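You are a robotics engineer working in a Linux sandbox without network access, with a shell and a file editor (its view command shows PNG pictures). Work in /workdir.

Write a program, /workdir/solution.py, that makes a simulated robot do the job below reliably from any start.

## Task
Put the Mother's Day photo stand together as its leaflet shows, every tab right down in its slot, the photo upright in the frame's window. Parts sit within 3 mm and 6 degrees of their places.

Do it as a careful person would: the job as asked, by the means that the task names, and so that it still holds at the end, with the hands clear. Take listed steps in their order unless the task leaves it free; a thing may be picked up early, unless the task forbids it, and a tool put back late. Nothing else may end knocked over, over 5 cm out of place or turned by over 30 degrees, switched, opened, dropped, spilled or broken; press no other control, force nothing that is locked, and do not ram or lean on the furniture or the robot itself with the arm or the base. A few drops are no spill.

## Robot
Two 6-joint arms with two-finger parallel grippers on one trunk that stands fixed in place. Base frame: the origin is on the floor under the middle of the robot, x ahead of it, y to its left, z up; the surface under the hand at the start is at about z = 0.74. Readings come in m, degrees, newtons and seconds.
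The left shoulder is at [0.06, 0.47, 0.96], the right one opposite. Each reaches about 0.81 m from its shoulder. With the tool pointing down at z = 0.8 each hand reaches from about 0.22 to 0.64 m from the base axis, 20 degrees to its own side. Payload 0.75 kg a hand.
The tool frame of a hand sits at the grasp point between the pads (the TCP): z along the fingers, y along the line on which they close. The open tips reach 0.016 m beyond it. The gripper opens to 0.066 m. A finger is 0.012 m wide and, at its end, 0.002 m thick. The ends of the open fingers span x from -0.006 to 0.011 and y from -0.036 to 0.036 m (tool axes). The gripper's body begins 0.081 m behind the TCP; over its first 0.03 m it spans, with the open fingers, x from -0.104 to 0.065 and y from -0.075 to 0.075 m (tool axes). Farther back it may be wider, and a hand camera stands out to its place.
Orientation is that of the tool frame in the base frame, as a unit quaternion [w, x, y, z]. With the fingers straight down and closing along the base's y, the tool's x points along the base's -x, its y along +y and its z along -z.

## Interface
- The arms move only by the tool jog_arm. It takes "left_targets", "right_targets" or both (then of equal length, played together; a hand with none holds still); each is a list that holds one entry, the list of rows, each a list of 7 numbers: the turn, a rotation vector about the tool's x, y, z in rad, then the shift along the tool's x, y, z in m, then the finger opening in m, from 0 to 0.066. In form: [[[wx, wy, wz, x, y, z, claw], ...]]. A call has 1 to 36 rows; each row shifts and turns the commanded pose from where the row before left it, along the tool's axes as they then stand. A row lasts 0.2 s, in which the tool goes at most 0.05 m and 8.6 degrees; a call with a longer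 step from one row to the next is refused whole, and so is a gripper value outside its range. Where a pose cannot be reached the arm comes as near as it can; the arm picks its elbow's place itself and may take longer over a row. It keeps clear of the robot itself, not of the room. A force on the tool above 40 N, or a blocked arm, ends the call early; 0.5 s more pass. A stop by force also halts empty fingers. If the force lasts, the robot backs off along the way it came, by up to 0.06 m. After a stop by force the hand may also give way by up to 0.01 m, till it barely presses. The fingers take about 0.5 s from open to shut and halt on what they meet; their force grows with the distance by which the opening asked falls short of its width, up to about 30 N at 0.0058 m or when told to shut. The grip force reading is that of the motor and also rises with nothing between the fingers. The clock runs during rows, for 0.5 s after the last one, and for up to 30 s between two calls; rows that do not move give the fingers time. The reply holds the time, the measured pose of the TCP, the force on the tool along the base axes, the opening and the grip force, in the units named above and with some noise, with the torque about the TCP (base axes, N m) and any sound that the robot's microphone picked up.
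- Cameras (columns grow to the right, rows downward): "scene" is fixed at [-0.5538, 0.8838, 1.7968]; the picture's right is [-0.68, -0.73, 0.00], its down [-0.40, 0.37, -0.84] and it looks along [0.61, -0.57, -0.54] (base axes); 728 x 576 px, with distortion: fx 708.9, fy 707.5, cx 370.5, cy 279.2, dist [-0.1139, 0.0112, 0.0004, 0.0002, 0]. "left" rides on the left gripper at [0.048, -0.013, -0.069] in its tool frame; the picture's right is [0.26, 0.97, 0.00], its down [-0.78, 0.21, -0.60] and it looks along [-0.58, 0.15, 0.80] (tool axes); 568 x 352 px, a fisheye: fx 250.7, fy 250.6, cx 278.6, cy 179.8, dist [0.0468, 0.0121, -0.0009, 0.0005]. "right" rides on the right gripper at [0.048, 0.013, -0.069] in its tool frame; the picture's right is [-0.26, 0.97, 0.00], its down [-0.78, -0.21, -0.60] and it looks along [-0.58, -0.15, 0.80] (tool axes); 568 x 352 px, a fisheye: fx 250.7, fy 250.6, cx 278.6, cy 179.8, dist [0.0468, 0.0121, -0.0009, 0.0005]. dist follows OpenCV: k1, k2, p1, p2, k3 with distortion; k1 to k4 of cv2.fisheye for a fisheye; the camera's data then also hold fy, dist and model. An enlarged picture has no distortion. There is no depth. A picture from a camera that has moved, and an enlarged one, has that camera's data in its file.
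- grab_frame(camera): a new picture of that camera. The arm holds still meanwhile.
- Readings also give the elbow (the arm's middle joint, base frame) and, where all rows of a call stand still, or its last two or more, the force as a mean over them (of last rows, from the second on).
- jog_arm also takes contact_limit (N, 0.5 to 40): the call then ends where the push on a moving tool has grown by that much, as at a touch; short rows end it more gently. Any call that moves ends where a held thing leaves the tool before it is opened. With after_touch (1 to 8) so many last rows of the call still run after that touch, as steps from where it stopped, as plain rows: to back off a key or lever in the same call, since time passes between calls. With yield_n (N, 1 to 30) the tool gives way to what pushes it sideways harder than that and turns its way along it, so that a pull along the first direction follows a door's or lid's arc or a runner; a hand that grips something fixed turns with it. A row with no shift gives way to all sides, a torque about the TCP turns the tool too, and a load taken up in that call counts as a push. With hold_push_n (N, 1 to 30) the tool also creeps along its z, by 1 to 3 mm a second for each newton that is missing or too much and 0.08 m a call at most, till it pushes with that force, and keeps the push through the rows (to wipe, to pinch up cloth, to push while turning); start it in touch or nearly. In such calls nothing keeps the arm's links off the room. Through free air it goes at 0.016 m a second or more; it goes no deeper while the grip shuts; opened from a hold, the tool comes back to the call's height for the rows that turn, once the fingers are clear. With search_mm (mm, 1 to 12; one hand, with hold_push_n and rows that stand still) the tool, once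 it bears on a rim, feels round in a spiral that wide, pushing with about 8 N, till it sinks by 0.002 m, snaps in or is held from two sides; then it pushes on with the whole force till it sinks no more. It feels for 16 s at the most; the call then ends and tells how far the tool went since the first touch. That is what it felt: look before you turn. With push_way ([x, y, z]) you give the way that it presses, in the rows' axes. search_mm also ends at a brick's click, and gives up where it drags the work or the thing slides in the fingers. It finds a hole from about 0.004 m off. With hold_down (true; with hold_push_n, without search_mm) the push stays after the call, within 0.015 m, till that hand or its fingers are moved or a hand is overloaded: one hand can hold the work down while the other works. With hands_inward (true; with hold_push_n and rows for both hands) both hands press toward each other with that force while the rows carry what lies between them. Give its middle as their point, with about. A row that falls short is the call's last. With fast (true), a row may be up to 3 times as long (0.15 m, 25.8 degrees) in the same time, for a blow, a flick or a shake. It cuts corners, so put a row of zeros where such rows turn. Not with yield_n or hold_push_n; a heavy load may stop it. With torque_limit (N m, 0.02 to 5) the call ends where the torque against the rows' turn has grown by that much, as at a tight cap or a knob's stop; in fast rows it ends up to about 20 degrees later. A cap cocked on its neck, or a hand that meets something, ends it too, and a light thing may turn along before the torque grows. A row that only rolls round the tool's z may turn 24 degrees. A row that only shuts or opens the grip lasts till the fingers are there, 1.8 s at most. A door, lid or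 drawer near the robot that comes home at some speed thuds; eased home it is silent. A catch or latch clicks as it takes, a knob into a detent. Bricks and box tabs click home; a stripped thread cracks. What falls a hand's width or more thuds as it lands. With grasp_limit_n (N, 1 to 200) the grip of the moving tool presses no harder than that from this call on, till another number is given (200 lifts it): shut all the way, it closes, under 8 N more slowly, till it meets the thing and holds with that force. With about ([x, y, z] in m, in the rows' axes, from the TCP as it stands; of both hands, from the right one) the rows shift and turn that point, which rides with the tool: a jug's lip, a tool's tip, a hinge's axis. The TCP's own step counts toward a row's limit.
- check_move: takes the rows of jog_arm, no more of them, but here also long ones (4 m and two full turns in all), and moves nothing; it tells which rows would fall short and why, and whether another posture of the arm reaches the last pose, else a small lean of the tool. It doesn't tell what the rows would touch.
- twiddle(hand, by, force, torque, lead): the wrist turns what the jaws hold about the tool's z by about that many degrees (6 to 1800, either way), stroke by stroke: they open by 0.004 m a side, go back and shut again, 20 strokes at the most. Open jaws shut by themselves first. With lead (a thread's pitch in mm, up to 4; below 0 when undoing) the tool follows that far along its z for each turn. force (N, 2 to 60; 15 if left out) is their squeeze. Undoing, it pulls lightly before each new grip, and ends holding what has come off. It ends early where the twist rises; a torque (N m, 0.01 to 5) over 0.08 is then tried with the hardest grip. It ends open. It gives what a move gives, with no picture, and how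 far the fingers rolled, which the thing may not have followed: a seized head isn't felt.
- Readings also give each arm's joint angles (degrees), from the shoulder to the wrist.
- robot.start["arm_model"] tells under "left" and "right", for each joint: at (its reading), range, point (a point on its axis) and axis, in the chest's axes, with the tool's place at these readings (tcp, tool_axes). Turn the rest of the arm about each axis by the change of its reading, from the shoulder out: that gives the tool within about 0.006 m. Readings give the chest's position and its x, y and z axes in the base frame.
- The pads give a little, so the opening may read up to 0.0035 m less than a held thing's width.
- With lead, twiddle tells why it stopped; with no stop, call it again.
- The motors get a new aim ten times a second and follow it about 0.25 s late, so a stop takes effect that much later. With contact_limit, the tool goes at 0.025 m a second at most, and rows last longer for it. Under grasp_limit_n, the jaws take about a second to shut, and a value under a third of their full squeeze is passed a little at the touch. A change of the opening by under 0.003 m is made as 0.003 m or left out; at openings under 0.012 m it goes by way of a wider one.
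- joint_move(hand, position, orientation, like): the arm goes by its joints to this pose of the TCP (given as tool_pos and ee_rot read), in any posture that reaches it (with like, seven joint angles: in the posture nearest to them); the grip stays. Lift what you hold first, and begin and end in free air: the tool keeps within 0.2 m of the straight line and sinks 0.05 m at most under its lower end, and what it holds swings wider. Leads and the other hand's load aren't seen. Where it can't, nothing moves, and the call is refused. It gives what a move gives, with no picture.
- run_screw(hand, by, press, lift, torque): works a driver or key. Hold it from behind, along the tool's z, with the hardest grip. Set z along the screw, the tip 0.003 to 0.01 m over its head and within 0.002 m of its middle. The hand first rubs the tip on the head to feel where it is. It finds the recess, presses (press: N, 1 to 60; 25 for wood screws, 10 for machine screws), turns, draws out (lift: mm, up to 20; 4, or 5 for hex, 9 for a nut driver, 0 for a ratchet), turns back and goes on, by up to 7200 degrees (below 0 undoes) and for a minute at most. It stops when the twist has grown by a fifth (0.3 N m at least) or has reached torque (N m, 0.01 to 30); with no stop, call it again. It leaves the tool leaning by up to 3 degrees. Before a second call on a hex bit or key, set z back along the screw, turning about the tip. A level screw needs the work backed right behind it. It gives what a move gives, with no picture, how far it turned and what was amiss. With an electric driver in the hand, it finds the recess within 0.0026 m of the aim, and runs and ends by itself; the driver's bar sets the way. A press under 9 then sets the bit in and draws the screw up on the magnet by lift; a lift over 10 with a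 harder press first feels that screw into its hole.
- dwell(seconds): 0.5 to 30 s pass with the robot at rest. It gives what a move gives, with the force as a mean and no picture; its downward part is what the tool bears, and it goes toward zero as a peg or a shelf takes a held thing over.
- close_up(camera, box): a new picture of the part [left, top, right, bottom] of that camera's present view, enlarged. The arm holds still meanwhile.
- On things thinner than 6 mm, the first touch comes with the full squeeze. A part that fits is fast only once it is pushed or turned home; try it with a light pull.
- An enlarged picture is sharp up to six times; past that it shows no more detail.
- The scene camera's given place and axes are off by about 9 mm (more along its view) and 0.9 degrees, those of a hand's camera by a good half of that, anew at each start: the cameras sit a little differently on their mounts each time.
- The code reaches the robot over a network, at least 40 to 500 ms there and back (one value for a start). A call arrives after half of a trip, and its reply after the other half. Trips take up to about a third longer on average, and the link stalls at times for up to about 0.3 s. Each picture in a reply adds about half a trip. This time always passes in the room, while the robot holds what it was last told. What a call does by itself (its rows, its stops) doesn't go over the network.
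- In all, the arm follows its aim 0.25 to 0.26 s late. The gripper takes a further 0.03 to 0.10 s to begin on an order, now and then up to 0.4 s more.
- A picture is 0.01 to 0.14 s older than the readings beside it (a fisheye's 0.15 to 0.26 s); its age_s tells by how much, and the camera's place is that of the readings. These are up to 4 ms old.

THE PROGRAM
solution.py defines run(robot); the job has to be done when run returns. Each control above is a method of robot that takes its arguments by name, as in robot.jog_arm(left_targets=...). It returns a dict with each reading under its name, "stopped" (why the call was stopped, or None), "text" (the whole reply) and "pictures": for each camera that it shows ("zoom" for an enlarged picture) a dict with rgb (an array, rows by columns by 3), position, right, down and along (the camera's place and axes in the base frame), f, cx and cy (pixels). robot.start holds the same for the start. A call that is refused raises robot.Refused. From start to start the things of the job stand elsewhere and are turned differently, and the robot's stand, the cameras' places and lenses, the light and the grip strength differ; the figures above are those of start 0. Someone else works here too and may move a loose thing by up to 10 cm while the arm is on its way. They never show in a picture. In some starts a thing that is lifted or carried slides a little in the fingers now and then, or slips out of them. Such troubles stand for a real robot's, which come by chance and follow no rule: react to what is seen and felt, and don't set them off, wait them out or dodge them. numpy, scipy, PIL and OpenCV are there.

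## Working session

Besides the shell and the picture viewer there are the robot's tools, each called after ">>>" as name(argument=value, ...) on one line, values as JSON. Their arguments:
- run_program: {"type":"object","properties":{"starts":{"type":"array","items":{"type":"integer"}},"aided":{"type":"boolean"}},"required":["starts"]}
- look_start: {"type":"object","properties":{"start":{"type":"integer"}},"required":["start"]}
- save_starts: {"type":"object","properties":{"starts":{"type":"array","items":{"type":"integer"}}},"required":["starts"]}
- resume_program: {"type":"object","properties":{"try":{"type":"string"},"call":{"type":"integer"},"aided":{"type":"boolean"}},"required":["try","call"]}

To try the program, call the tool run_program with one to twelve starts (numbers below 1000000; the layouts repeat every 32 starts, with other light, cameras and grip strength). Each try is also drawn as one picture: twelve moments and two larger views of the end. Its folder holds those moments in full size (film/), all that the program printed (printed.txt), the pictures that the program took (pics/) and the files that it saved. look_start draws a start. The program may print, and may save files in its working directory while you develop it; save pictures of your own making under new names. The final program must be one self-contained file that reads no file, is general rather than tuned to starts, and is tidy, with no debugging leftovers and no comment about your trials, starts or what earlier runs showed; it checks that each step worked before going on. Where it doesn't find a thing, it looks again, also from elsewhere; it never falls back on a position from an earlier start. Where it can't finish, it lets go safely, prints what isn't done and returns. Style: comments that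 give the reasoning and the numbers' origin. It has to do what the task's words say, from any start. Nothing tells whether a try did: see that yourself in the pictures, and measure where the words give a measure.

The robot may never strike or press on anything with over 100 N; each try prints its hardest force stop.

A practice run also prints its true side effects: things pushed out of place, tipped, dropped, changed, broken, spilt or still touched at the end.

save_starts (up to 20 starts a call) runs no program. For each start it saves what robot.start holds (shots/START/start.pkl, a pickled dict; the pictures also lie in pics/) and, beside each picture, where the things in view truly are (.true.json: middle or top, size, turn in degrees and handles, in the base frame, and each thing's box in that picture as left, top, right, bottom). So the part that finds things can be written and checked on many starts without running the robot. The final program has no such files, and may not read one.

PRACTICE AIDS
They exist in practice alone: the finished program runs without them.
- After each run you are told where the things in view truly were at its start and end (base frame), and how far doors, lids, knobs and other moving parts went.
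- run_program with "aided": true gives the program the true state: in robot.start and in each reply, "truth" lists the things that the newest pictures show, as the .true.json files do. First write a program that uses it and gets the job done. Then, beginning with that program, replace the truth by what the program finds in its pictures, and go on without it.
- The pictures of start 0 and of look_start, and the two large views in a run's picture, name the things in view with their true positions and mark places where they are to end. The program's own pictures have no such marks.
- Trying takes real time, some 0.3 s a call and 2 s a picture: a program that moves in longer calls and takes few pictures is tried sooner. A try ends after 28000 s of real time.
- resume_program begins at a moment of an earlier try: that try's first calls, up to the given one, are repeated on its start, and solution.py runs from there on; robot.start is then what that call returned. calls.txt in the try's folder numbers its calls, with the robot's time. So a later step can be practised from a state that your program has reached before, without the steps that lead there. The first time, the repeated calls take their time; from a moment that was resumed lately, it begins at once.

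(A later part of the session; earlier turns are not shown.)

```bash
cd /workdir && ls && wc -l src/* && cat build.py && cat mock.py | head -60
```

```text
a.py
b.py
b1.py
b2.py
bak_src_032
boot.py
build.py
c.py
cr.py
dev.py
ed.py
fing.pkl
g.py
g2.py
g3.py
h1.py
h10.py
h11.py
h12.py
h13.py
h14.py
h2.py
h3.py
h4.py
h5.py
h6.py
h7.py
h8.py
h9.py
k.py
kitp.py
ld.py
m1.py
m10.py
m11.py
m12.py
m13.py
m14.py
m15.py
m2.py
m3.py
m4.py
m5.py
m6.py
m7.py
m8.py
m9.py
mkseen.py
mock.py
n.sh
o1
o2
p.pkl
pics
pk.py
poses.pkl
poses2.pkl
poses3.pkl
q.py
replay.py
res.py
runs
seen
shots
solution.py
src
st.py
st2.py
st3.py
st4.py
start0
stitch.py
sysid.pkl
t1.py
t2.py
t3.py
t4.py
t5.py
t6.py
t7.py
t8.py
t9.py
tools.py
v.py
view
    18 src/e1.py
    24 src/e2.py
    18 src/e3.py
    32 src/e4.py
    22 src/e5.py
    25 src/e6.py
    65 src/exp2.py
    20 src/exp_lib.py
    24 src/kin0.py
    86 src/p0_head.py
   171 src/p1_shapes.py
   230 src/p2_kit.py
   443 src/p3_vision.py
   332 src/p4_arm.py
   136 src/p5_plan.py
   282 src/p6_bench.py
   440 src/p7_job.py
    23 src/x1.py
    21 src/x2.py
    23 src/x3.py
    42 src/x4.py
     6 src/x5.py
    17 src/x6.py
    71 src/z_dev.py
  2571 total
import glob,sys,re
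s=''.join(open(f).read() for f in sorted(glob.glob('/workdir/src/p[0-9]*.py')))
if 'final' in sys.argv: s=''.join(l for l in s.splitlines(True) if not l.rstrip().endswith('#D'))
else:
    s+=open('/workdir/src/z_dev.py').read()
    for f in sys.argv[1:]: s+=open(f).read()
compile(s,'solution.py','exec'); open('/workdir/solution.py','w').write(s); print(s.count('\n'),'lines')
"""python3 mock.py STARTS : the job's logic with perfect motion and sight. V=1 prints notes; J=mm jitters loose parts"""
exec(open('ld.py').read())
import sys,traceback
NOTES=[]; W={}
def note(*a):
    NOTES.append(f"[{W['n']}] "+' '.join(f'{x:.2f}' if isinstance(x,float) else str(x) for x in a))
    if os.environ.get('V') and not a[0].startswith((' ','pick','shut','views','seen','near')): print(NOTES[-1],flush=True)
def checkpoint(job): pass
def follow(s,path,scatter):
    W['n']+=1+len(path)//36; s.joints=np.array(path[-1]); s.reply={'text':'','stopped':None}
    assert np.isfinite(path).all()
    arm=W['job'].arms[s.side=='right']; h=W['held'].get(s.side)
    if h:
        W['true'][h[0]]=arm.tool@h[1]
        if W.get('fault'): W['fault'](s,arm,h)
Drive.follow=follow
def set_fingers(s,opening,rows=4):
    W['n']+=1; s.opening=s.width=min(opening,.066); s.squeeze=0; s.reply={'text':'','stopped':None}; c=W.get('carry'); arm=W['job'].arms[s.side=='right']
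    if c and opening==c.leg.grip.shut:
        s.width=c.leg.grip.width-MM; s.squeeze=10; W['held'][s.side]=(c.part.name,inv(arm.tool)@W['true'][c.part.name])
    elif W['held'].pop(s.side,None) and c.part.name!='base': W['true'][c.part.name]=c.socket.seat@c.turn
Drive.set_fingers=set_fingers
Drive.pinch=set_fingers
_ho=Carry.holding
Carry.holding=lambda s:(s.arm.side in W['held']) if s.leg.grip.light else _ho(s)
def stands_in(s,part,socket,views):
    T=W['true'][part.name]; part.put(socket.seat)
    if norm(T[:2,3]-socket.seat[:2,3])<.003 and T[2,2]>.99: part.put(T); return True
Bench.stands_in=stands_in
_ci=Carry.__init__
def ci(s,*a): _ci(s,*a); W['carry']=s
Carry.__init__=ci
def find_room(s):
    s.place_robot(shift(W['O'])); s.room+=leaflets(W['start']); W['job']=s
    for a in s.arms: a.true.cover=a.true.cover*1e-4
Bench.find_room=find_room
def look(s,arm,points=None): W['n']+=1+(points is not None); return View([],arm.true.camera(arm.joints),[])
Bench.look=look
Bench.find_camera=lambda *a:True
def measure(s,part,views,doubt,frame=None):
    T=W['true'][part.name]
    if norm(T[:3,3]-part.pose[:3,3])>.01: return False
    s.move(part,T@inv(part.pose)); return True
Bench.measure=measure
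def find(s,parts,views):
    for p in parts:
        if not p.known: p.put(W['true'][p.name]); p.known=True
Bench.find=find
def fw(s,p): s.look_round(apply(p.pose,np.array([(-1.3,y,14) for y in range(-4,22,2)])*MM),1); return True
Bench.fills_window=fw
_sd=Slide.release
def sd(s): _sd(s); W['true'][s.part.name]=s.part.pose
Slide.release=sd
def play(n,fault=None,edit=None):
    NOTES.clear(); W.clear(); W.update(n=0,start=n,O=origin(n),held={},true={p.name:p.pose for p in truekit(n)},fault=fault); r=Fake(n%32); r.Refused=ZeroDivisionError; t0=time.time()
    if edit: edit(W['true'])
    out=[]; globals()['print']=(lambda *a,**k:out.append(' '.join(map(str,a)))) if not os.environ.get('V') else __builtins__.print
    try: run(r)
    except Exception: out.append(traceback.format_exc()[-700:])
    del globals()['print']
```

```bash
cd /workdir && export OMP_NUM_THREADS=1 && (nohup python3 mock.py 25 28 0 2 3 4 18 31 > /tmp/mA.txt 2>&1 &) ; (nohup python3 mock.py 7 21 15 23 29 16 12 > /tmp/mB.txt 2>&1 &) ; cat src/p0_head.py src/p1_shapes.py src/p2_kit.py
```

```text
"""Puts the Mother's Day photo stand together."""
import contextlib
import functools
import itertools

import cv2
import numpy as np
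from scipy.optimize import least_squares
from scipy.spatial import ConvexHull
from scipy.spatial.transform import Rotation

MM = 1e-3
DEG = np.pi / 180
X, Y, Z = np.eye(3)


class Trouble(Exception):
    """A step did not go as it should."""


# ---------------------------------------------------------------- poses

def pose(turn=None, at=(0, 0, 0)):
    """A 4x4 pose from a rotation matrix and a position."""
    out = np.eye(4)
    if turn is not None:
        out[:3, :3] = turn
    out[:3, 3] = at
    return out


def shift(by):
    return pose(None, by)


def rot(vector):
    """The rotation matrix of a rotation vector."""
    return cv2.Rodrigues(np.asarray(vector, float))[0]


def rotvec(turn):
    return Rotation.from_matrix(turn[:3, :3]).as_rotvec()


def motion(step):
    """The pose of a step: a rotation vector, then a shift."""
    return pose(rot(step[:3]), step[3:])


def motions(steps):
    """The same for many steps."""
    out = np.tile(np.eye(4), (len(steps), 1, 1))
    out[:, :3, :3], out[:, :3, 3] = Rotation.from_rotvec(steps[:, :3]).as_matrix(), steps[:, 3:]
    return out


def step_of(frame):
    return np.r_[rotvec(frame), frame[:3, 3]]


def inv(frame):
    return pose(frame[:3, :3].T, -frame[:3, :3].T @ frame[:3, 3])


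def apply(frame, points):
    return np.asarray(points) @ frame[:3, :3].T + frame[:3, 3]


def norm(vectors):
    return np.linalg.norm(vectors, axis=-1)


def unit(vectors):
    return vectors / (norm(vectors)[..., None] + 1e-12)


def spread(degrees, mm):
    """The covariance of a step with these standard deviations."""
    return np.diag(np.r_[np.ones(3) * degrees * DEG, np.ones(3) * mm * MM] ** 2)


def adjoint(frame):
    """Takes a small step given in the frame's axes to the axes that the frame is given in."""
    turn = frame[:3, :3]
    return np.block([[turn, np.zeros((3, 3))], [np.cross(frame[:3, 3], turn.T).T, turn]])


# ---------------------------------------------------------------- shapes

# What the surfaces look like under white light (red, green, blue), read off close-ups.
COLOURS = {
    'unknown': (128, 128, 128), 'mat': (153, 165, 169), 'table': (200, 164, 111), 'wood': (159, 131, 91),
    'mint': (190, 220, 194), 'flutes': (66, 57, 40), 'card': (98, 77, 51), 'teal': (23, 43, 45),
    'red': (135, 52, 50), 'pink': (149, 89, 103), 'navy': (34, 31, 40), 'gold': (116, 87, 34),
    'straw': (169, 149, 105), 'soil': (91, 73, 60), 'box': (116, 113, 106), 'paper': (200, 195, 181),
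    'green': (52, 78, 42)}
PAINT = {name: index for index, name in enumerate(COLOURS)}


class Solid:
    """The convex hull of some points, given in mm. Without a colour it is a hole."""

    def __init__(self, points, colour=None):
        self.points = np.asarray(points, float) * MM
        self.paint = PAINT[colour] if colour else -1
        hull = ConvexHull(self.points)
        self.triangles, self.normals, self.volume = self.points[hull.simplices], hull.equations[:, :3], hull.volume
        self.planes = hull.equations[np.unique(hull.equations.round(5), axis=0, return_index=True)[1]]
        self.edges = []
        for face, neighbours in enumerate(hull.neighbors):
            for corner, other in enumerate(neighbours):
                normals = hull.equations[[face, other], :3]
                if other > face and normals[0] @ normals[1] < 0.9999:
                    self.edges.append(np.r_[self.points[np.delete(hull.simplices[face], corner)], normals])


def block(xs, ys, zs, colour=None):
    return Solid(list(itertools.product(xs, ys, zs)), colour)


def span(middle, size):
    return middle - size / 2, middle + size / 2


def plate(thickness, outline, colour=None):
    """A convex outline of (y, z) points, drawn out along x."""
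    return Solid([(x, y, z) for x in span(0, thickness) for y, z in outline], colour)


def mirrored(half):
    return [(side * y, z) for y, z in half for side in (1, -1)]


def circle(radius, sides):
    """A polygon that runs as far outside the circle as inside it."""
    angles = (np.arange(sides) + 0.5) * 2 * np.pi / sides
    return np.c_[np.cos(angles), np.sin(angles)] * radius * 3 / (1 + 2 * np.cos(np.pi / sides))


def lathe(profile, colour=None, sides=16, x=0, y=0):
    """A convex profile of (radius, z) points, turned about z."""
    return Solid([(x + u, y + v, z) for radius, z in profile for u, v in circle(radius, sides)], colour)


class Shape:
    """A union of solids less some holes. `marks` are points along all edges, `pitch` mm apart, and `margin`
    is how many mm other things should keep off the shape."""

    def __init__(self, *parts, pitch=1.5, margin=0):
        self.pitch, self.margin = pitch * MM, margin * MM
        self.solids = [part for part in parts if part.paint >= 0]
        parts = self.solids + [part for part in parts if part.paint < 0]
        self.planes = np.vstack([part.planes for part in parts])
        self.first = np.cumsum([0] + [len(part.planes) for part in parts])
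        self.paints = np.array([solid.paint for solid in self.solids])
        self.corners = np.vstack([solid.points for solid in self.solids])
        self.low, self.high = self.corners.min(0), self.corners.max(0)
        marks = []
        for start, end, *normals in (edge for part in parts for edge in part.edges):
            count = int(np.ceil(norm(end - start) / self.pitch))
            marks += [(start + (end - start) * (i + 0.5) / count, unit(end - start), *normals)
                      for i in range(count)]
        self.marks = np.array(marks)

    def cast(self, origin, rays):
        """Distance, paint and surface normal where each ray first meets the shape."""
        slope = rays @ self.planes[:, :3].T + 1e-12
        meet = -(self.planes[:, :3] @ origin + self.planes[:, 3]) / slope
        enter = np.maximum.reduceat(np.where(slope < 0, meet, -9), self.first[:-1], axis=1)
        leave = np.minimum.reduceat(np.where(slope > 0, meet, 9), self.first[:-1], axis=1)
        count = len(self.solids)
        depth = enter[:, :count]
        for hole in range(count, enter.shape[1]):
            inside = (enter[:, [hole]] - 1e-6 < depth) & (depth < leave[:, [hole]])
            depth = np.where(inside, leave[:, [hole]], depth)
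        depth = np.where((depth > 0) & (depth < leave[:, :count] - 1e-6), depth, 9)
        nearest = depth.min(1)
        face = np.abs(meet - nearest[:, None]).argmin(1)
        facing = -np.sign(slope[np.arange(len(rays)), face])
        return nearest, self.paints[depth.argmin(1)], self.planes[face, :3] * facing[:, None]

    def distance(self, points):
        """A lower bound of each point's distance from the solids."""
        count = len(self.solids)
        planes = self.planes[:self.first[count]]
        return np.maximum.reduceat(points @ planes[:, :3].T + planes[:, 3], self.first[:count], axis=1).min(1)

    def skin(self):
        """Points spread evenly over the surface, two pitches apart, with their normals and paints."""
        points, normals, paints = [], [], []
        for solid in self.solids:
            first, sides = solid.triangles[:, 0], solid.triangles[:, 1:] - solid.triangles[:, :1]
            area = np.cumsum(norm(np.cross(sides[:, 0], sides[:, 1]))) / 2 / (2 * self.pitch) ** 2
            face = np.searchsorted(area, np.arange(0.5, area[-1]))
            share = np.outer(np.arange(len(face)) + 0.5, (0.7549, 0.5698)) % 1  # fills a square evenly
            share = np.where(share.sum(1, keepdims=True) > 1, 1 - share, share)
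            points.append(first[face] + (share[..., None] * sides[face]).sum(1))
            normals.append(solid.normals[face])
            paints += [solid.paint] * len(face)
        points, normals = np.vstack(points), np.vstack(normals)
        outer = self.distance(points + normals * 1e-5) > 0
        return points[outer], normals[outer], np.array(paints)[outer]

    def dots(self):
        """The points by which the shape's distance from others is judged."""
        points = np.r_[self.corners, self.marks[:, 0], self.skin[0]]
        return points[np.unique(points // (2 * self.pitch), axis=0, return_index=True)[1]]


class Body:
    """A shape at a pose in the board's frame."""

    def __init__(self, name, shape, at):
        self.name, self.shape = name, shape
        self.put(at)

    def put(self, at):
        self.pose, corners = at, apply(at, self.shape.corners)
        self.low, self.high = corners.min(0) - self.shape.margin, corners.max(0) + self.shape.margin


def clearance(movers, obstacles, most=0.015):
    """The least gap between two sets of bodies beyond their margins, or `most` if it is wider than that."""
    lows, highs = (np.array([getattr(body, end) for body in obstacles]) for end in ('low', 'high'))
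    for mover in movers:
        for index in np.flatnonzero(np.maximum(lows - mover.high, mover.low - highs).max(1) < most):
            shape = obstacles[index].shape
            margin = mover.shape.margin + shape.margin
            dots = apply(inv(obstacles[index].pose) @ mover.pose, mover.shape.dots)
            outside = np.maximum(shape.low - dots, dots - shape.high).clip(0)
            outside = np.sqrt(outside ** 2 @ np.ones(3))
            near = outside <= max(most + margin, 0)
            if near.any():
                gaps = np.maximum(shape.distance(dots[near]), np.where(outside > 0, outside, -9)[near])
                most = min(most, gaps.min() - margin)
    return most


def cast(bodies, origin, rays):
    """Distance (9 for none), paint, normal and body index of what each ray meets."""
    depth, paint = np.full(len(rays), 9.0), np.zeros(len(rays), int)
    normal, owner = np.zeros((len(rays), 3)), np.full(len(rays), -1)
    for index, body in enumerate(bodies):
        start, local = apply(inv(body.pose), origin), rays @ body.pose[:3, :3] + 1e-12
        low, high = (body.shape.low - start) / local, (body.shape.high - start) / local
        enter = np.maximum(np.minimum(low, high).max(1), 0)
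        near = np.flatnonzero((enter < np.maximum(low, high).min(1)) & (enter < depth))
        if len(near):
            far, paints, normals = body.shape.cast(start, local[near])
            front = far < depth[near]
            hit = near[front]
            depth[hit], paint[hit], owner[hit] = far[front], paints[front], index
            normal[hit] = normals[front] @ body.pose[:3, :3].T
    return depth, paint, normal, owner



# ---------------------------------------------------------------- the kit
# All sizes are the kit's own, in mm, measured in close-ups. The board's frame has its origin on the floor
# under the middle of the slotted base, x toward the leaflet and z up.

TABLE_TOP, MAT_TOP, RACK_TOP = 740, 749, 763
TAB, POCKET = 13, 6.5  # the depth of the slots, and of the pocket for the planter

# Middle and size, along x and y.
SLOTS = {
    'strut': (34, 55, 22.45, 7.2), 'frame': (8, 55, 10.95, 60.45), 'dress': (22, -60, 7.15, 26.45),
    'left': (-35, 93, 6.45, 16.45), 'middle': (-35, 56, 6.45, 16.45), 'right': (-35, 19, 6.45, 16.45),
    'planter': (-31, -87, 24.45, 54.45)}
RACKS = [(-5, -265, 30, 200), (70, -335, 60, 34), (85, -235, 34, 80), (85, 265, 34, 150), (0, 265, 30, 110),
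         (-85, 265, 30, 120)]


def slab(x, y, depth, width, zs, colour=None):
    return block(span(x, depth), span(y, width), zs, colour)


def spot(x, y, z):
    return shift(np.array([x, y, z]) * MM)


BOARD = [Body(name, shape, np.eye(4)) for name, shape in [
    ('mat', Shape(slab(-40, 0, 340, 760, (MAT_TOP - 0.02, MAT_TOP), 'mat'),
                  slab(-40, 0, 340, 760, (TABLE_TOP, MAT_TOP - 0.02), 'card'), pitch=5)),
    ('rack', Shape(slab(-90, -265, 26, 160, (MAT_TOP, 767), 'wood'), pitch=2.5)),
    *[('rack', Shape(slab(*plan, (MAT_TOP, RACK_TOP), 'wood'), pitch=2.5)) for plan in RACKS]]]
MAT = BOARD[0]
TRIMMED_MAT = Body('mat', Shape(slab(-40, 0, 335, 755, (TABLE_TOP, MAT_TOP), 'mat'), pitch=500), np.eye(4))
ROOM = [Body('table', Shape(block((-250, 590), (-640, 610), (710, TABLE_TOP), 'table'), pitch=500), np.eye(4)),
        Body('wall', Shape(block((-900, 590), (-740, -640), (0, 2000), 'unknown'), pitch=500, margin=10),
             np.eye(4))]

# An A3 sheet that leans on its stand; the origin is the middle of its lower edge.
LEAFLET = Shape(Solid([(x, y, z) for y in (-210, 210) for x, z in ((0, 0), (135, 265), (137, 265), (2, 0))], 'paper'),
                Solid([(x, y, z) for y in (-205, 205) for x, z in ((3, 0), (137, 260), (193, 0))], 'unknown'),
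                pitch=8, margin=6)


def tab(thickness, width, height, colour):
    """A tab with its end at z = 0. Its corners are cut off by 1.5 mm, but nothing leads it in across its thickness."""
    return plate(thickness, mirrored([(width / 2 - 1.5, 0), (width / 2, 1.5), (width / 2, height)]), colour)


def cutout(thickness, colour, *outlines, shoulder=TAB):
    """Flat convex pieces, with z counted from the shoulder above the tab."""
    return [plate(thickness, [(y, z + shoulder) for y, z in outline], colour) for outline in outlines]


def both_sides(outline):
    return [[(side * y, z) for y, z in outline] for side in (1, -1)]


class Grip:
    """The tool's pose in a part's frame, the part's width there, the opening to ask for, and how much worse than
    the best grip it is. A `light` one asks for no less than that width."""

    def __init__(self, tool, width, shut, cost):
        self.tool, self.width, self.shut, self.cost, self.light = tool, width, shut, cost, shut >= width


def grips(point, line, width, past, cost=0.0, shut=0.0):
    """The grips that close on a point along a line, the tips `past` mm beyond it, from all sides round that line."""
    found = []
    for angle, side in itertools.product(np.arange(-180, 180, 7.5), (1, -1)):
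        along = rot(line * angle * DEG) @ unit(line * line[2] - Z)
        turn = np.c_[np.cross(side * line, along), side * line, along]
        tool = pose(turn, (np.array(point) + along * past) * MM) @ shift(-FINGERTIP)
        found.append(Grip(tool, width * MM, shut * MM, cost + (angle / 100) ** 2))
    return found


class Kind:
    """A kind of part. Its frame has z up, as it stands at last, and the origin at the end that goes in first.

    carry: how far in the hand has to lead it, if less than all the way; turns: how many turns about z leave it
    the same; aside: how far before its place it is brought down; rests: how it lies on a table, if not on
    either face, as a turn in degrees and the origin's height."""

    def __init__(self, solids, holds=(), carry=TAB, turns=1, aside=0, rests=()):
        self.shape, self.carry, self.aside = Shape(*solids), carry * MM, aside * MM
        self.rise = self.carry + 0.025  # how far it goes straight up or down at its places
        self.turns = np.array([pose(rot(Z * 2 * np.pi * i / turns)) for i in range(turns)])
        self.round = turns > 2
        flat = Y if self.shape.high[0] < self.shape.high[1] else X
        rests = rests or [(flat * angle, self.shape.high[:2].min() / MM) for angle in (90, -90)]
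        self.rests = [pose(rot(turn * DEG), Z * height * MM) for turn, height in rests]
        self.middle = (self.shape.low + self.shape.high) / 2
        self.paint = max(self.shape.solids, key=lambda solid: solid.volume).paint
        self.heart = self.shape.skin[0][self.shape.skin[2] == self.paint].mean(0)  # the middle of its main colour
        self.grips = sum(holds, [])[::min(turns, 2)]  # half a turn of the part does for half a turn of the hand


def rose(stem, colour, rest):
    """It is taken by the bloom, since on the thin stem the fingers would come with their full squeeze. The petals
    stand out to 20.3 mm and give by 2 mm a newton, so an opening of 19 mm holds some 30 times its weight."""
    holds = [grips((0, 0, stem + 11), Y, 18, past, cost, 19) for past, cost in ((4, 0), (2, 2))]
    kind = Kind([lathe([(1.1, 0), (2, 2), (2, stem)], 'green', 10),
                 lathe([(2, stem), (9.1, stem + 4.3)], 'green'),
                 lathe([(8.2, stem + 4.3), (9.4, stem + 16), (3.5, stem + 18)], colour)],
                holds, carry=14, turns=24, rests=[rest])
    marks = kind.shape.marks
    kind.shape.marks = marks[marks[:, 0, 2] < (stem + 15.5) * MM]  # the petals' rim is too wavy to go by
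    return kind


FINGERTIP = np.array([2.5, 0, 16]) * MM  # the middle of the fingers' ends, in the tool's frame

BASE = Kind(
    [slab(0, 0, 110, 250, (19.98, 20), 'mint'), slab(0, 0, 110, 250, (0, 19.98), 'flutes'),
     *[slab(*plan, (20 - (POCKET if name == 'planter' else TAB), 20)) for name, plan in SLOTS.items()]])
BASE_RIM = Kind(  # the strip in front of the planter's pocket
    [slab(-49.1, -87, 11.8, 54, (20 - POCKET, 20), 'mint')], [grips((-49.1, -87, 18), X, 11.8, 1)], carry=0)
STRUT = Kind(
    [Solid([(x, y, z) for y in span(0, 6.7) for x, z in outline], 'card') for outline in (
        mirrored([(9.5, 0), (11, 1.5), (11, TAB)]), [(-20, TAB), (18, TAB), (18, 19), (-12, 98), (-20, 98)])],
    [grips((-5, 0, 48), Y, 6.7, 5), grips((-12, 0, 75), Y, 6.7, 5, 0.4), grips((-15, 0, 89), Y, 6.7, 4, 0.7)])
FRAME = Kind(
    [tab(10.5, 60, TAB, 'teal'), slab(0, 0, 10.5, 113, (TAB, TAB + 150), 'teal'),
     slab(-2.75, 0, 9, 68.5, (TAB + 23, TAB + 127)), slab(0, 0, 3.5, 80.7, (TAB + 14, TAB + 150))],
    [grips((0, y, TAB + 138), X, 10.5, 6, abs(y) / 30) for y in (0, -25, 25)], aside=10)
PHOTO = Kind(
    [tab(2.4, 80, 122, 'paper'), slab(-1.2, 0, 0.04, 73.2, (5, 117), 'unknown')],
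    [grips((0, y, 108), X, 2.4, 6, abs(y) / 30) for y in (0, -25, 25)], carry=92)
CREST = Kind(
    [tab(3.05, 80, 11, 'card'), slab(0, 0, 10.5, 90, (11, 18), 'teal'),
     *cutout(6, 'red', *both_sides([(0, 7), (4.5, 7), *(circle(12, 24) + (11, 30))]), shoulder=11)],
    [grips((0, 0, 35), X, 6, 6), *[grips((0, y, 42), X, 6, 5, 0.6) for y in (15, -15)]], carry=11)
DRESS = Kind(
    [tab(6.7, 26, TAB, 'navy'), lathe([(3, TAB + 158), (3, TAB + 166), (1.8, TAB + 168)], 'wood', 12),
     *cutout(6.7, 'navy', *map(mirrored, (
         [(23, 0), (23, 5), (6.5, 12)], [(6.5, 12), (6.5, 44)],
         [(33.4, 44), (33.3, 57), (31.3, 72), (27, 85), (20.5, 97.5), (12.7, 109)],
         [(12.7, 109), (13.2, 116)], [(13.2, 116), (16.7, 129), (17.7, 136)],
         [(17.7, 136), (22.2, 143), (15, 147.5), (7.3, 150)], [(7.3, 150), (7.3, 158)]))),
     *[slab(-4.8, 0, 3, width, span(TAB + z, 3.6), 'unknown') for width, z in ((60, 49), (24, 109))]],  # pearls
    [grips((0, 0, TAB + 75), X, 6.7, 6), grips((0, 0, TAB + 130), X, 6.7, 6, 0.6)])
HAT = Kind(
    [lathe([(21.5, 0), (21.5, 1.1), (11, 2.2)], 'straw', 32), lathe([(11, 2.2), (11, 6.2)], 'pink'),
     lathe([(10.6, 6.2), (10.2, 13), (7.8, 15.8)], 'straw')],
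    [grips((0, 0, 11), Y, 21, 3.5, shut=16)], carry=10, turns=24, rests=[(0 * Y, 0)])  # about 13 N
LETTER_M = Kind(
    [tab(6, 16, TAB, 'gold'),
     *cutout(6, 'gold', mirrored([(16, 0), (16, 4)]), *both_sides([(9, 4), (16, 4), (16, 32), (9, 32)]),
             *both_sides([(0, 8.5), (9, 21), (9, 32), (8, 32), (0, 19.5)]))],
    [grips((0, 0, TAB + 20), Y, 32, 5), grips((0, 0, TAB + 27), Y, 32, 4, 0.3), grips((0, 0, TAB + 16), X, 6, 4, 0.2)])
LETTER_O = Kind(  # its rim has 24 flats; gripped across their corners, it would roll
    [tab(6, 16, TAB, 'gold'), *cutout(6, 'gold', mirrored([(16, 0), (16, 4)]), circle(15.25, 32) + (0, 17)),
     *cutout(7, None, circle(1, 24) * (7.5, 8.5) + (0, 17))],
    [*[grips((0, 0, TAB + 17), rot(X * lean * DEG) @ Y, 30.5, 5) for lean in (-22.5, -7.5, 7.5, 22.5)],
     grips((0, 0, TAB + 29), X, 6, 5, 0.2)])
PLANTER = Kind(
    [slab(0, 0, 22.9, 52.9, (0, 1.5), 'box'), slab(0, 0, 24, 54, (1.5, 18), 'box'),
     slab(0, 0, 24, 54, (18, 23), 'pink'), slab(0, 0, 24, 54, (23, 27.98), 'box'),
     slab(0, 0, 24, 54, (27.98, 28), 'soil'), *[lathe([(2.3, 8), (2.3, 28)], None, 12, 0, y) for y in (-17, 0, 17)]],
    [grips((0, 0, 21), X, 24, 5, shut=19), grips((0, 0, 20), Y, 54, 5, 0.3, shut=49.5)],  # about 20 N
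    carry=POCKET, turns=2, rests=[(0 * Y, 0), (90 * Y, 12)])
SHORT_ROSE, TALL_ROSE = rose(34, 'pink', (86 * Y, 6.5)), rose(56, 'red', (83 * Y, 1.5))
# The roses again, with places for fingers that stay open on both sides of the stem.
BY_THE_STEM = {kind: Kind(kind.shape.solids, [grips((0, 0, z), Y, 4, 2.5) for z in places], carry=0, turns=24)
               for kind, places in ((SHORT_ROSE, (24, 10)), (TALL_ROSE, (46, 30)))}


class Socket:
    """A place for a part: its pose in the host's frame when it is about to go in, and how far down it then goes."""

    def __init__(self, host, at, depth=0):
        self.host, self.at, self.depth = host, at, depth * MM

    def pose(self, sunk=0.0):
        return self.host.pose @ shift(-Z * min(sunk, self.depth)) @ self.at

    @property
    def seat(self):
        return self.pose(self.depth)


class Part(Body):
    """A part of the kit. `home` is the socket that it belongs in, `visited` are all that it may be in, and `socket`
    is the one that it has been seen in. Unless it is `known`, its pose means nothing."""

    def __init__(self, name, kind, home, start=None):
        super().__init__(name, kind.shape, start.seat if start else np.eye(4))
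        self.kind, self.home, self.socket, self.known = kind, home, start, bool(start)
        self.visited, self.doubted, self.tries = [start] if start else [], False, 0

    @property
    def middle(self):
        return apply(self.pose, self.kind.middle)

    def settle(self):
        """Notes which socket the part is in, by the task's own measure less a little for that of the cameras."""
        offs = [(socket, inv(socket.seat) @ self.pose) for socket in self.visited if socket.depth]
        self.socket = next((socket for socket, off in offs
                            if norm(off[:3, 3]) < 2.5 * MM and off[2, 2] > np.cos(5.5 * DEG)), None)


def slot(base, name, yaw=0):
    return Socket(base, spot(*SLOTS[name][:2], 20) @ pose(rot(Z * yaw * DEG)), POCKET if name == 'planter' else TAB)


def rack(x, y, depth=TAB):
    return Socket(MAT, spot(x, y, RACK_TOP), depth)


def kit():
    """The parts in the leaflet's order. Those that come in a rack stand there as they will in the stand."""
    base = Part('base', BASE, None, Socket(MAT, spot(0, 0, MAT_TOP)))
    frame = Part('frame', FRAME, slot(base, 'frame'), rack(85, 265))
    dress = Part('dress form', DRESS, slot(base, 'dress'), rack(85, -235))
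    planter = Part('planter', PLANTER, slot(base, 'planter'))
    return [base,
            Part('strut', STRUT, slot(base, 'strut'), rack(70, -335)),
            frame,
            Part('photo', PHOTO, Socket(frame, spot(0, 0, TAB + 150), 136), rack(0, 265, 14)),
            Part('heart crest', CREST, Socket(frame, spot(0, 0, TAB + 150), 11), rack(-85, 265, 11)),
            dress,
            Part('hat', HAT, Socket(dress, spot(0, 0, TAB + 168), 10)),
            # The O goes first: there is no room for fingers round it between the two Ms.
            Part('letter O', LETTER_O, slot(base, 'middle'), rack(-5, -330)),
            Part('left letter M', LETTER_M, slot(base, 'left'), rack(-5, -265)),
            Part('right letter M', LETTER_M, slot(base, 'right'), rack(-5, -200)),
            planter,
            Part('first short rose', SHORT_ROSE, Socket(planter, spot(0, 17, 28), 20)),
            Part('second short rose', SHORT_ROSE, Socket(planter, spot(0, -17, 28), 20)),
            Part('tall rose', TALL_ROSE, Socket(planter, spot(0, 0, 28), 20))]
```

```bash
cd /workdir && cat src/p7_job.py
```

```text
# ---------------------------------------------------------------- the job

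class Carry:
    """Does one leg of a plan."""

    def __init__(self, bench, part, leg):
        self.bench, self.part, self.kind, self.leg = bench, part, part.kind, leg
        self.arm, self.watcher = leg.arm, bench.other(leg.arm)
        self.source = part.socket or Socket(MAT, part.pose)
        self.head_for(leg.socket, leg.end)

    def head_for(self, socket, station):
        self.socket, self.station, self.turn = socket, station, station.turn @ inv(self.leg.start.turn)
        self.depth, self.watching = min(self.kind.carry, socket.depth), False

    def do(self):
        self.approach()
        try:
            self.grasp()
            self.arm.glide(shift(Z * self.kind.rise) @ self.arm.tool, step=0.004)
            self.check_hold()
            self.put()
        except Trouble:
            note('BACK OUT', __import__('sys').exc_info()[1])  #D
            for grip in self.kind.grips:  # so that the next plan differs
                grip.cost += 2 * (grip.tool[:3, 2] @ self.leg.grip.tool[:3, 2] > np.cos(10 * DEG))
            self.back_out()
            raise

    def approach(self):
        bench, part, arm, start = self.bench, self.part, self.arm, self.leg.start
        bench.park(self.watcher)
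        if clearance(arm.bodies(opening=WIDE_OPEN)[:4], bench.obstacles(arm)) < 5 * MM:
            bench.park(arm)
        for opening in WIDE_OPEN, start.opening:  # the fingers go by whole mm, and small changes are left out
            arm.drive.set_fingers(opening, 1)
        bench.go_to(arm, shift(start.away) @ part.pose @ start.turn @ self.leg.grip.tool)
        seen = bench.measure(part, [bench.look(arm)], spread(1.5, 0.3) if part.socket else level_spread(3, 2))
        # From here the fingers hide much of it, so the doubt is acted on only once.
        part.doubted, part.socket = seen is False and not part.doubted, None
        if part.doubted:
            raise Trouble(f'the {part.name} is not where it was')

    def descend(self):
        part, arm, start, grip = self.part, self.arm, self.leg.start, self.leg.grip
        for share in (0.7, 0.4, 0):  # each stage teaches the drive its lags for the next
            arm.glide(shift(start.away * share) @ part.pose @ start.turn @ grip.tool)
        note('pick', step_of(inv(part.pose @ start.turn @ grip.tool) @ arm.tool) / UNITS)  #D

    def grasp(self):
        part, arm, start, grip = self.part, self.arm, self.leg.start, self.leg.grip
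        part.visited.append(self.source)
        self.descend()
        self.shut()
        # The pads centre and square the part; only its turn and shift along them stay.
        tip = start.turn @ grip.tool @ shift(FINGERTIP)
        off = step_of(inv(arm.tool @ shift(FINGERTIP)) @ part.pose @ tip) * (0, 1, 0, 1, 0, 1)
        arm.held, arm.hold = part, shift(FINGERTIP) @ motion(off) @ inv(tip)

    def shut(self):
        drive, grip = self.arm.drive, self.leg.grip
        if grip.light:
            drive.pinch(grip.shut)
        else:
            drive.set_fingers(grip.shut)
            self.check_hold()
        note('shut', drive.width / MM, grip.width / MM, drive.squeeze, drive.reply['stopped'] or '')  #D

    def holding(self):
        """Empty fingers either meet, or get to the opening asked and press on nothing. A light grip is lost in the
        motor's friction, though, so then the hand's own camera has to tell."""
        drive, grip = self.arm.drive, self.leg.grip
        if grip.light:
            return self.bench.sees_rose(self.arm)
        return drive.squeeze > 1.2 and max(grip.width - 6 * MM, 0.5 * MM) < drive.width < grip.width + 2.5 * MM

    def check_hold(self):
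        if not self.holding():
            raise Trouble(f'the {self.part.name} is not between the fingers')

    def aim(self, sunk, aside=0.0, lean=0.0):
        """The tool's pose that has the part so deep in the socket."""
        return shift(-X * aside) @ self.socket.pose(sunk) @ pose(rot(X * lean)) @ self.turn @ inv(self.arm.hold)

    def miss(self):
        """The part's turn and shift from where it is about to go in."""
        if self.arm.held:
            self.part.put(self.arm.tool @ self.arm.hold)
        return step_of(inv(self.socket.pose()) @ self.part.pose @ inv(self.turn))

    def sunk(self):
        return -self.miss()[5]

    def astray(self):
        return norm(self.miss()[3:5])

    def views(self):
        """The watcher's views of the part's lower end and of the socket, from two sides."""
        bench, part, arm, mouth, views = self.bench, self.part, self.arm, self.socket.pose(), []
        self.miss()
        end = part.shape.dots[part.shape.dots[:, 2] < 0.012]
        end = end[::len(end) // 20 + 1]
        shown = np.r_[apply(part.pose, part.shape.corners.clip(None, (1, 1, 0.075))),
                      mouth[:3, 3] + np.r_[np.eye(3), -np.eye(3)] * 0.025]
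        for _ in range(2):
            if views or not self.watching:
                last = self.aim(self.depth)
                ahead = [body for tool in (shift(self.station.away) @ last, last) for body in arm.bodies(arm.reach(tool))]
                bench.watch(self.watcher, [apply(part.pose, end), apply(mouth, end * (1, 1, 0))], ahead, views)
                self.watching = True
            views.append(bench.look(self.watcher, shown))
        note('views', *[((view.pose - mouth)[:3, 3] / MM).round() for view in views])  #D
        return views

    def sight(self):
        """Measures the part against what it goes into, and tells whether both were seen."""
        bench, part, arm, host = self.bench, self.part, self.arm, self.socket.host
        views, landmarks = self.views(), BOARD if host is MAT else [host]
        if host is not MAT:
            bench.measure(bench.base, views, level_spread(1.5, 3))
        if host not in (MAT, bench.base):
            bench.measure(host, views, spread(1, 0.4))
        # A low view shows little of the board and may be some mm off, so each is made true right at the socket.
        seen = all([bench.find_camera(view, landmarks, spread(0.03, 2)) for view in views])
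        close = [View(view.pictures[1:], view.pose, view.robot_parts) for view in views]
        for view in close:
            bench.find_camera(view, landmarks, spread(0.03, 0.3))
        if arm.held:
            sway = 1.5 if self.kind.round else 0.5  # flat faces square a part in the pads
            doubt = spread(np.array([sway, 3, sway]), np.array([2, 0.7, 2]))
            roll = arm.hold[:3, 0] * 5 * DEG * (self.kind is LETTER_O)  # but a ring rolls between them
            doubt[:3, :3] += np.outer(roll, roll)
            found = any(bench.measure(part, close, doubt * wider, arm.tool @ shift(FINGERTIP)) for wider in (1, 8))
            arm.hold = inv(arm.tool) @ part.pose
        else:
            found = bench.measure(part, close, IN_SOCKET)
        note('seen', seen, found, self.miss() / UNITS)  #D
        return seen and found

    def sink(self, depth, stride=0.0035):
        """Lowers the part stride by stride, as long as it follows. The soft joints then press with no more than
        1 to 2 N for each mm of the stride."""
        while (sunk := self.sunk()) < depth:
            # Pushing it sideways would only drag the base.
            by = self.socket.pose()[:3, :3] @ [*self.miss()[3:5], -min(sunk + stride, depth + 0.004)]
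            aim = shift(by) @ self.aim(0)
            self.arm.glide(aim, step=max(stride / 12, 0.0015), touching=True)
            note('  sink', self.miss() / UNITS, self.arm.drive.force)  #D
            if self.sunk() < sunk + MM and self.kind is PLANTER:
                # Its foot is a step narrower; rubbed round, it drops off that step.
                rounds = [shift([*way, 0]) @ aim for radius in (1, 2) for way in circle(radius * MM, 7)]
                self.arm.drive.follow(self.arm.reach(np.array(rounds + [aim])), None)
                note('  rub', self.miss() / UNITS, self.arm.drive.force)  #D
            if self.sunk() < sunk + MM:
                return False
        return True

    def peck(self):
        """Tries the socket once. The hand lands some 0.6 mm off, anew each time, and a slot has 0.2 mm of play, so
        this takes a few goes."""
        # A wide tab goes in by one corner first, which then turns the rest into line.
        arm, lean = self.arm, 1.2 * DEG * (self.kind in (FRAME, PHOTO, CREST))
        arm.glide(self.aim(-0.004, lean=lean), step=0.002)
        near = self.miss()  #D
        arm.glide(self.aim(0.003, lean=lean), step=0.0015, touching=True)
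        note('near', near[3:] / MM, 'peck', self.miss() / UNITS, arm.drive.force)  #D
        light = self.leg.grip.light
        inside = self.sunk() > 0.5 * MM and self.astray() < 3 * MM and self.sink(0.002 if light else 0.004)
        if inside and (light or self.astray() > 2 * MM):
            # It may have given way in the fingers instead. A stem that stands on the rim is 1.2 mm off or more.
            inside = self.sight() and self.sunk() > 1.2 * MM and not (
                light and norm(apply(self.part.pose, Z * self.sunk()) - self.socket.pose()[:3, 3]) > MM)
            note('check', inside, (apply(self.part.pose, Z * self.sunk()) - self.socket.pose()[:3, 3]) / MM)  #D
        if not inside:
            self.swivel_back()
            arm.glide(shift(Z * (0.004 + max(self.sunk(), 0))) @ arm.tool, self.aim(-0.010), step=0.004)
        return inside

    def swivel_back(self):
        """Each miss may turn the part by some degrees between the pads, and the hand has to lean to make up for it.
        So while the tab bears on the rim, the hand turns back to the grip that was planned."""
        arm, planned = self.arm, self.socket.pose() @ self.station.turn @ self.leg.grip.tool
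        swivel = rotvec(inv(arm.tool) @ planned)[1]
        if abs(swivel) > 4 * DEG and not self.kind.round:
            back = shift(FINGERTIP) @ pose(rot(Y * swivel)) @ shift(-FINGERTIP)
            arm.glide(shift(-Z * 2 * MM) @ arm.tool @ back, step=0.0015, touching=True)
            arm.hold = inv(arm.tool) @ self.part.pose
            note('SWIVEL', swivel / DEG, arm.drive.force)  #D

    def has_room(self):
        """Whether palm and arm keep off everything, with the part as it now sits in the fingers."""
        bodies = self.arm.bodies(self.arm.reach(self.aim(self.depth)))[4:]
        note('room', clearance(bodies, self.bench.things()) / MM, rotvec(inv(self.aim(0)) @ self.socket.pose() @ self.station.turn @ self.leg.grip.tool) / DEG)  #D
        return clearance(bodies, self.bench.things(), 0) > MM - PALM.margin

    def put(self):
        part, arm = self.part, self.arm
        self.bench.go_to(arm, self.aim(-0.025, 2 * self.kind.aside))
        arm.glide(self.aim(-0.012, self.kind.aside / 2), step=0.004)
        part.visited.append(self.socket)
        if self.depth:
            self.insert()
        else:
            arm.glide(self.aim(-0.004), step=0.002)
            arm.glide(self.aim(0), step=0.002, touching=True)
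        self.release()
        part.put(self.socket.seat @ self.turn)
        part.settle()  # for now, so that it goes along if the base is seen to have slid
        seen = False
        try:
            seen = self.depth and self.sight()
            part.settle()
        finally:
            part.socket = part.socket if seen else None

    def insert(self):
        for attempt in range(30):
            self.check_hold()
            if not any(self.sight() and self.has_room() for _ in range(3)):
                raise Trouble(f'the {self.part.name} is not seen as it should sit over its place')
            if self.peck():
                self.sink(self.depth - MM, 0.1)
                note('IN', self.part.name, attempt + 1)  #D
                return
        raise Trouble(f'the {self.part.name} does not go in')

    def release(self):
        arm = self.arm
        arm.drive.relax()
        arm.drive.set_fingers(self.station.opening)
        arm.held = None
        arm.glide(shift(self.station.away) @ arm.tool, step=0.004)

    def back_out(self):
        """After trouble: puts the part back if it is still in the fingers, and gets the open hand clear."""
        arm = self.arm
        if not (arm.held and self.holding()):
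            self.miss()
            self.station = self.leg.start
            return self.release()
        try:
            if self.astray() < 0.03 and self.sunk() > -0.02:
                arm.glide(shift(Z * (0.025 + self.sunk())) @ arm.tool, step=0.004)
            self.bench.park(self.watcher)
            self.head_for(self.source, self.leg.start)
            self.put()
        finally:
            if arm.held:
                self.set_down()

    def set_down(self):
        """The last resort: lowers the part till it all but touches whatever is under it, and lets go."""
        arm, obstacles = self.arm, self.bench.obstacles(self.arm)
        postures = arm.true.joints(line(arm.tool, shift(-Z * 0.4) @ arm.tool, step=0.003))
        path = itertools.takewhile(lambda joints: leeway(joints) > 0 and clearance(arm.loaded(joints), obstacles) > 0,
                                   postures)
        with contextlib.suppress(Trouble):
            arm.drive.follow([arm.joints, *path], None)
        self.miss()
        self.release()


class Slide(Carry):
    """A leg on which the part stays on the table."""

    def ends(self):
        return [at @ station.turn @ self.leg.grip.tool
                for at, station in ((self.part.pose, self.leg.start), (self.socket.seat, self.leg.end))]

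    def do(self):
        self.leg.start.opening = self.leg.end.opening = self.leg.grip.width + 5 * MM
        self.approach()
        try:
            self.descend()
            if self.kind not in BY_THE_STEM:
                self.shut()
            self.arm.glide(self.ends()[1], step=0.003, touching=True)
            self.part.put(self.socket.seat)
        finally:
            self.release()


class Job(Bench):
    """Chooses the moves and puts them in order."""

    def plan(self, part):
        obstacles = self.things(part)
        return Plan(part, stops_for(part, self.parts, obstacles), self.arms, obstacles)

    def plan_ahead(self, part, wait=False):
        """A plan for a part whose turn is still to come. Either it is set aside now, or it is left to `wait` till
        the parts before it stand, which may then be some mm off."""
        turn, twins = self.parts.index(part), kit()
        for index, (twin, real) in enumerate(zip(twins, self.parts)):
            twin.put(twin.home.seat if 0 < index < turn else real.pose)
            twin.known = index != turn and (real.known or index < turn)
        later = BOARD + self.room + [twin for twin in twins if twin.known]
        off = [Body(twin.name, twin.shape, spot(6, y, 0) @ twin.pose) for twin in twins[1:turn] for y in (-6, 6)]
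        first = later + off if wait else self.things(part)
        return Plan(twins[turn], stops_for(part, twins, first + later), self.arms, first, later, direct=wait)

    def slide(self, part, kind, goal, obstacles):
        """A way to slide the part to a pose with the grips of this kind, or None."""
        for leg in Plan(Part(part.name, kind, Socket(MAT, goal), Socket(MAT, part.pose)), [], self.arms, obstacles).legs:
            move = Slide(self, part, leg)
            path = leg.arm.true.joints(line(*move.ends(), step=0.004))
            if leeway(path).min() > 0 and np.abs(np.diff(path, axis=0)).max(initial=0) < 20 * DEG and all(
                    clearance(leg.arm.bodies(joints, leg.grip.width + 5 * MM), obstacles, MM) > 0 for joints in path):
                return move
        return None

    def nudge(self, part, planner):
        """A way to slide and turn a rose that can't be gripped as it lies, or None. Small moves are tried first."""
        start, kind, best = part.pose, BY_THE_STEM.get(part.kind), (np.inf, None)
        bloom = apply(start, part.kind.heart)
        # A finger may graze the mat's edge; that only leads it toward the stem.
        obstacles = [TRIMMED_MAT if body is MAT else body for body in self.things(part)]
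        if not (kind and self.slide(part, kind, start, obstacles)):
            return None

        def room(at):
            return clearance([Body(part.name, part.shape, shift(Z * 2 * MM) @ at)], self.things(part), 0)

        def falls(by):  # off the mat's edge, if the slide ends a cm off
            underfoot = bloom * (1, 1, 0)
            return buried(underfoot + by + np.c_[circle(0.012, 8), np.zeros(8)]).min() < buried(underfoot)

        for size in np.linspace(0.3, 1, 240):
            step = self.random.uniform(-size, size, 6) * (0, 0, 80 * DEG, 0.06, 0.06, 0)
            step[3:] *= np.sign(step[3:] @ rot(step[:3] / 2) @ start[:3, 2])  # open fingers can't pull on the stem
            way = [shift(bloom) @ motion(step * share) @ shift(-bloom) @ start for share in np.linspace(0, 1, 9)]
            if best[0] > 2 + 6 * size and not falls(step[3:]) and min(map(room, way)) > room(start) - MM:
                part.put(way[-1])
                cost = planner(part).cost
                part.put(start)
                if cost < best[0] and (move := self.slide(part, kind, way[-1], obstacles)):
                    best = cost, move
                    note('NUDGE', part.name, cost, step / UNITS, move.arm.side, move.ends()[0][2, :3])  #D
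        return best[1]

    def next_move(self, part, planner):
        plan = planner(part)
        note('PLAN', part.name, plan.cost, [(leg.arm.side, leg.grip.width, leg.grip.tool[:3, 2]) for leg in plan.legs])  #D
        if plan.legs:
            return Carry(self, part, plan.legs[0])
        if part.kind is STRUT and norm(self.base.pose[:2, 3]) < 0.015:  # its slot is the farthest
            return self.draw_base()
        return self.nudge(part, planner)

    def cornered(self, part):
        """Whether a loose part had better be moved into the open now, before the stand is in the way."""
        if not part.known or part.socket or part.tries > 5 or part.home in part.visited:
            return False
        waiting = self.plan_ahead(part, wait=True).cost
        return waiting > 3 and self.plan_ahead(part).cost + 0.5 <= waiting

    def choose(self, part, twin):
        """Of two like parts that lie loose, the one that is easier to get at goes first."""
        cost, poses = self.plan(part).cost, (part.pose, twin.pose)
        for order in poses[::-1], poses:
            part.put(order[0])
            twin.put(order[1])
            if order is poses or self.plan(part).cost < cost - 2:
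                return

    def draw_base(self):
        """A way to slide the base 3 cm toward the right shoulder, by the rim of the planter's pocket, or None."""
        base = self.base
        others = [body for body in self.things(base) if body.high[2] > (MAT_TOP + 1) * MM]
        toward = unit((self.arms[1].true.shoulder[:3, 3] - base.middle) * (1, 1, 0)) * 0.03
        goal = max((shift(rot(Z * angle * DEG) @ toward) @ base.pose for angle in (0, -20, 20, 40)),
                   key=lambda at: clearance([Body('base', base.shape, at)], others))
        floor = Body('floor', base.shape, shift(-Z * POCKET * MM) @ base.pose)
        return self.slide(base, BASE_RIM, goal, others + [floor])

    def unfinished(self):
        return [part for part in self.parts[1:] if part.socket is not part.home]

    def advance(self):
        """Makes one move, with the first part that isn't home unless a later one has to be set aside."""
        first, *later = self.unfinished()
        for twin in later:
            if twin.kind is first.kind and all(part.known and not part.visited for part in (first, twin)):
                self.choose(first, twin)
        part = next(filter(self.cornered, later), first)
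        part.tries += 1
        note('ADVANCE', part.name, 'ASIDE' * (part is not first))  #D
        if not part.socket:
            self.locate(part)
        if part.socket is not part.home:
            move = self.next_move(part, self.plan if part is first else self.plan_ahead)
            if move:
                move.do()
                if move.part is self.base:
                    self.inspect()
            elif part is first:
                raise Trouble(f'no grip was found that brings the {part.name} to its place')
            else:
                part.tries += 2  # it may be easier to get at once the racks are empty

    def assemble(self):
        self.find_room()
        for least in CLEAR, FAINT:
            if missing := [part for part in self.parts if not part.known]:
                self.find(missing, self.survey(), least)
        failures = 0
        for _ in range(60):  # about three times the moves that it takes
            checkpoint(self)  #D
            try:
                if failures:
                    self.inspect()
                self.advance()
                if not self.unfinished():
                    self.inspect()
                failures = 0
            except Trouble:
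                note('TROUBLE', __import__('sys').exc_info()[1])  #D
                failures += 1
                if failures == 8:
                    raise
            if not self.unfinished():
                return
        raise Trouble('the parts do not stay in their places')


def run(robot):
    job = Job(robot)
    try:
        job.assemble()
    except (Trouble, robot.Refused) as trouble:
        print(f'Stopped, because {trouble}.')
    for arm in job.arms:
        try:
            job.park(arm)
        except (Trouble, robot.Refused) as trouble:
            print(f'Not drawn back, because {trouble}.')
    left = [part.name for part in job.unfinished()]
    print(f"Not in place: {', '.join(left)}." if left else 'The photo stand is put together.')
```

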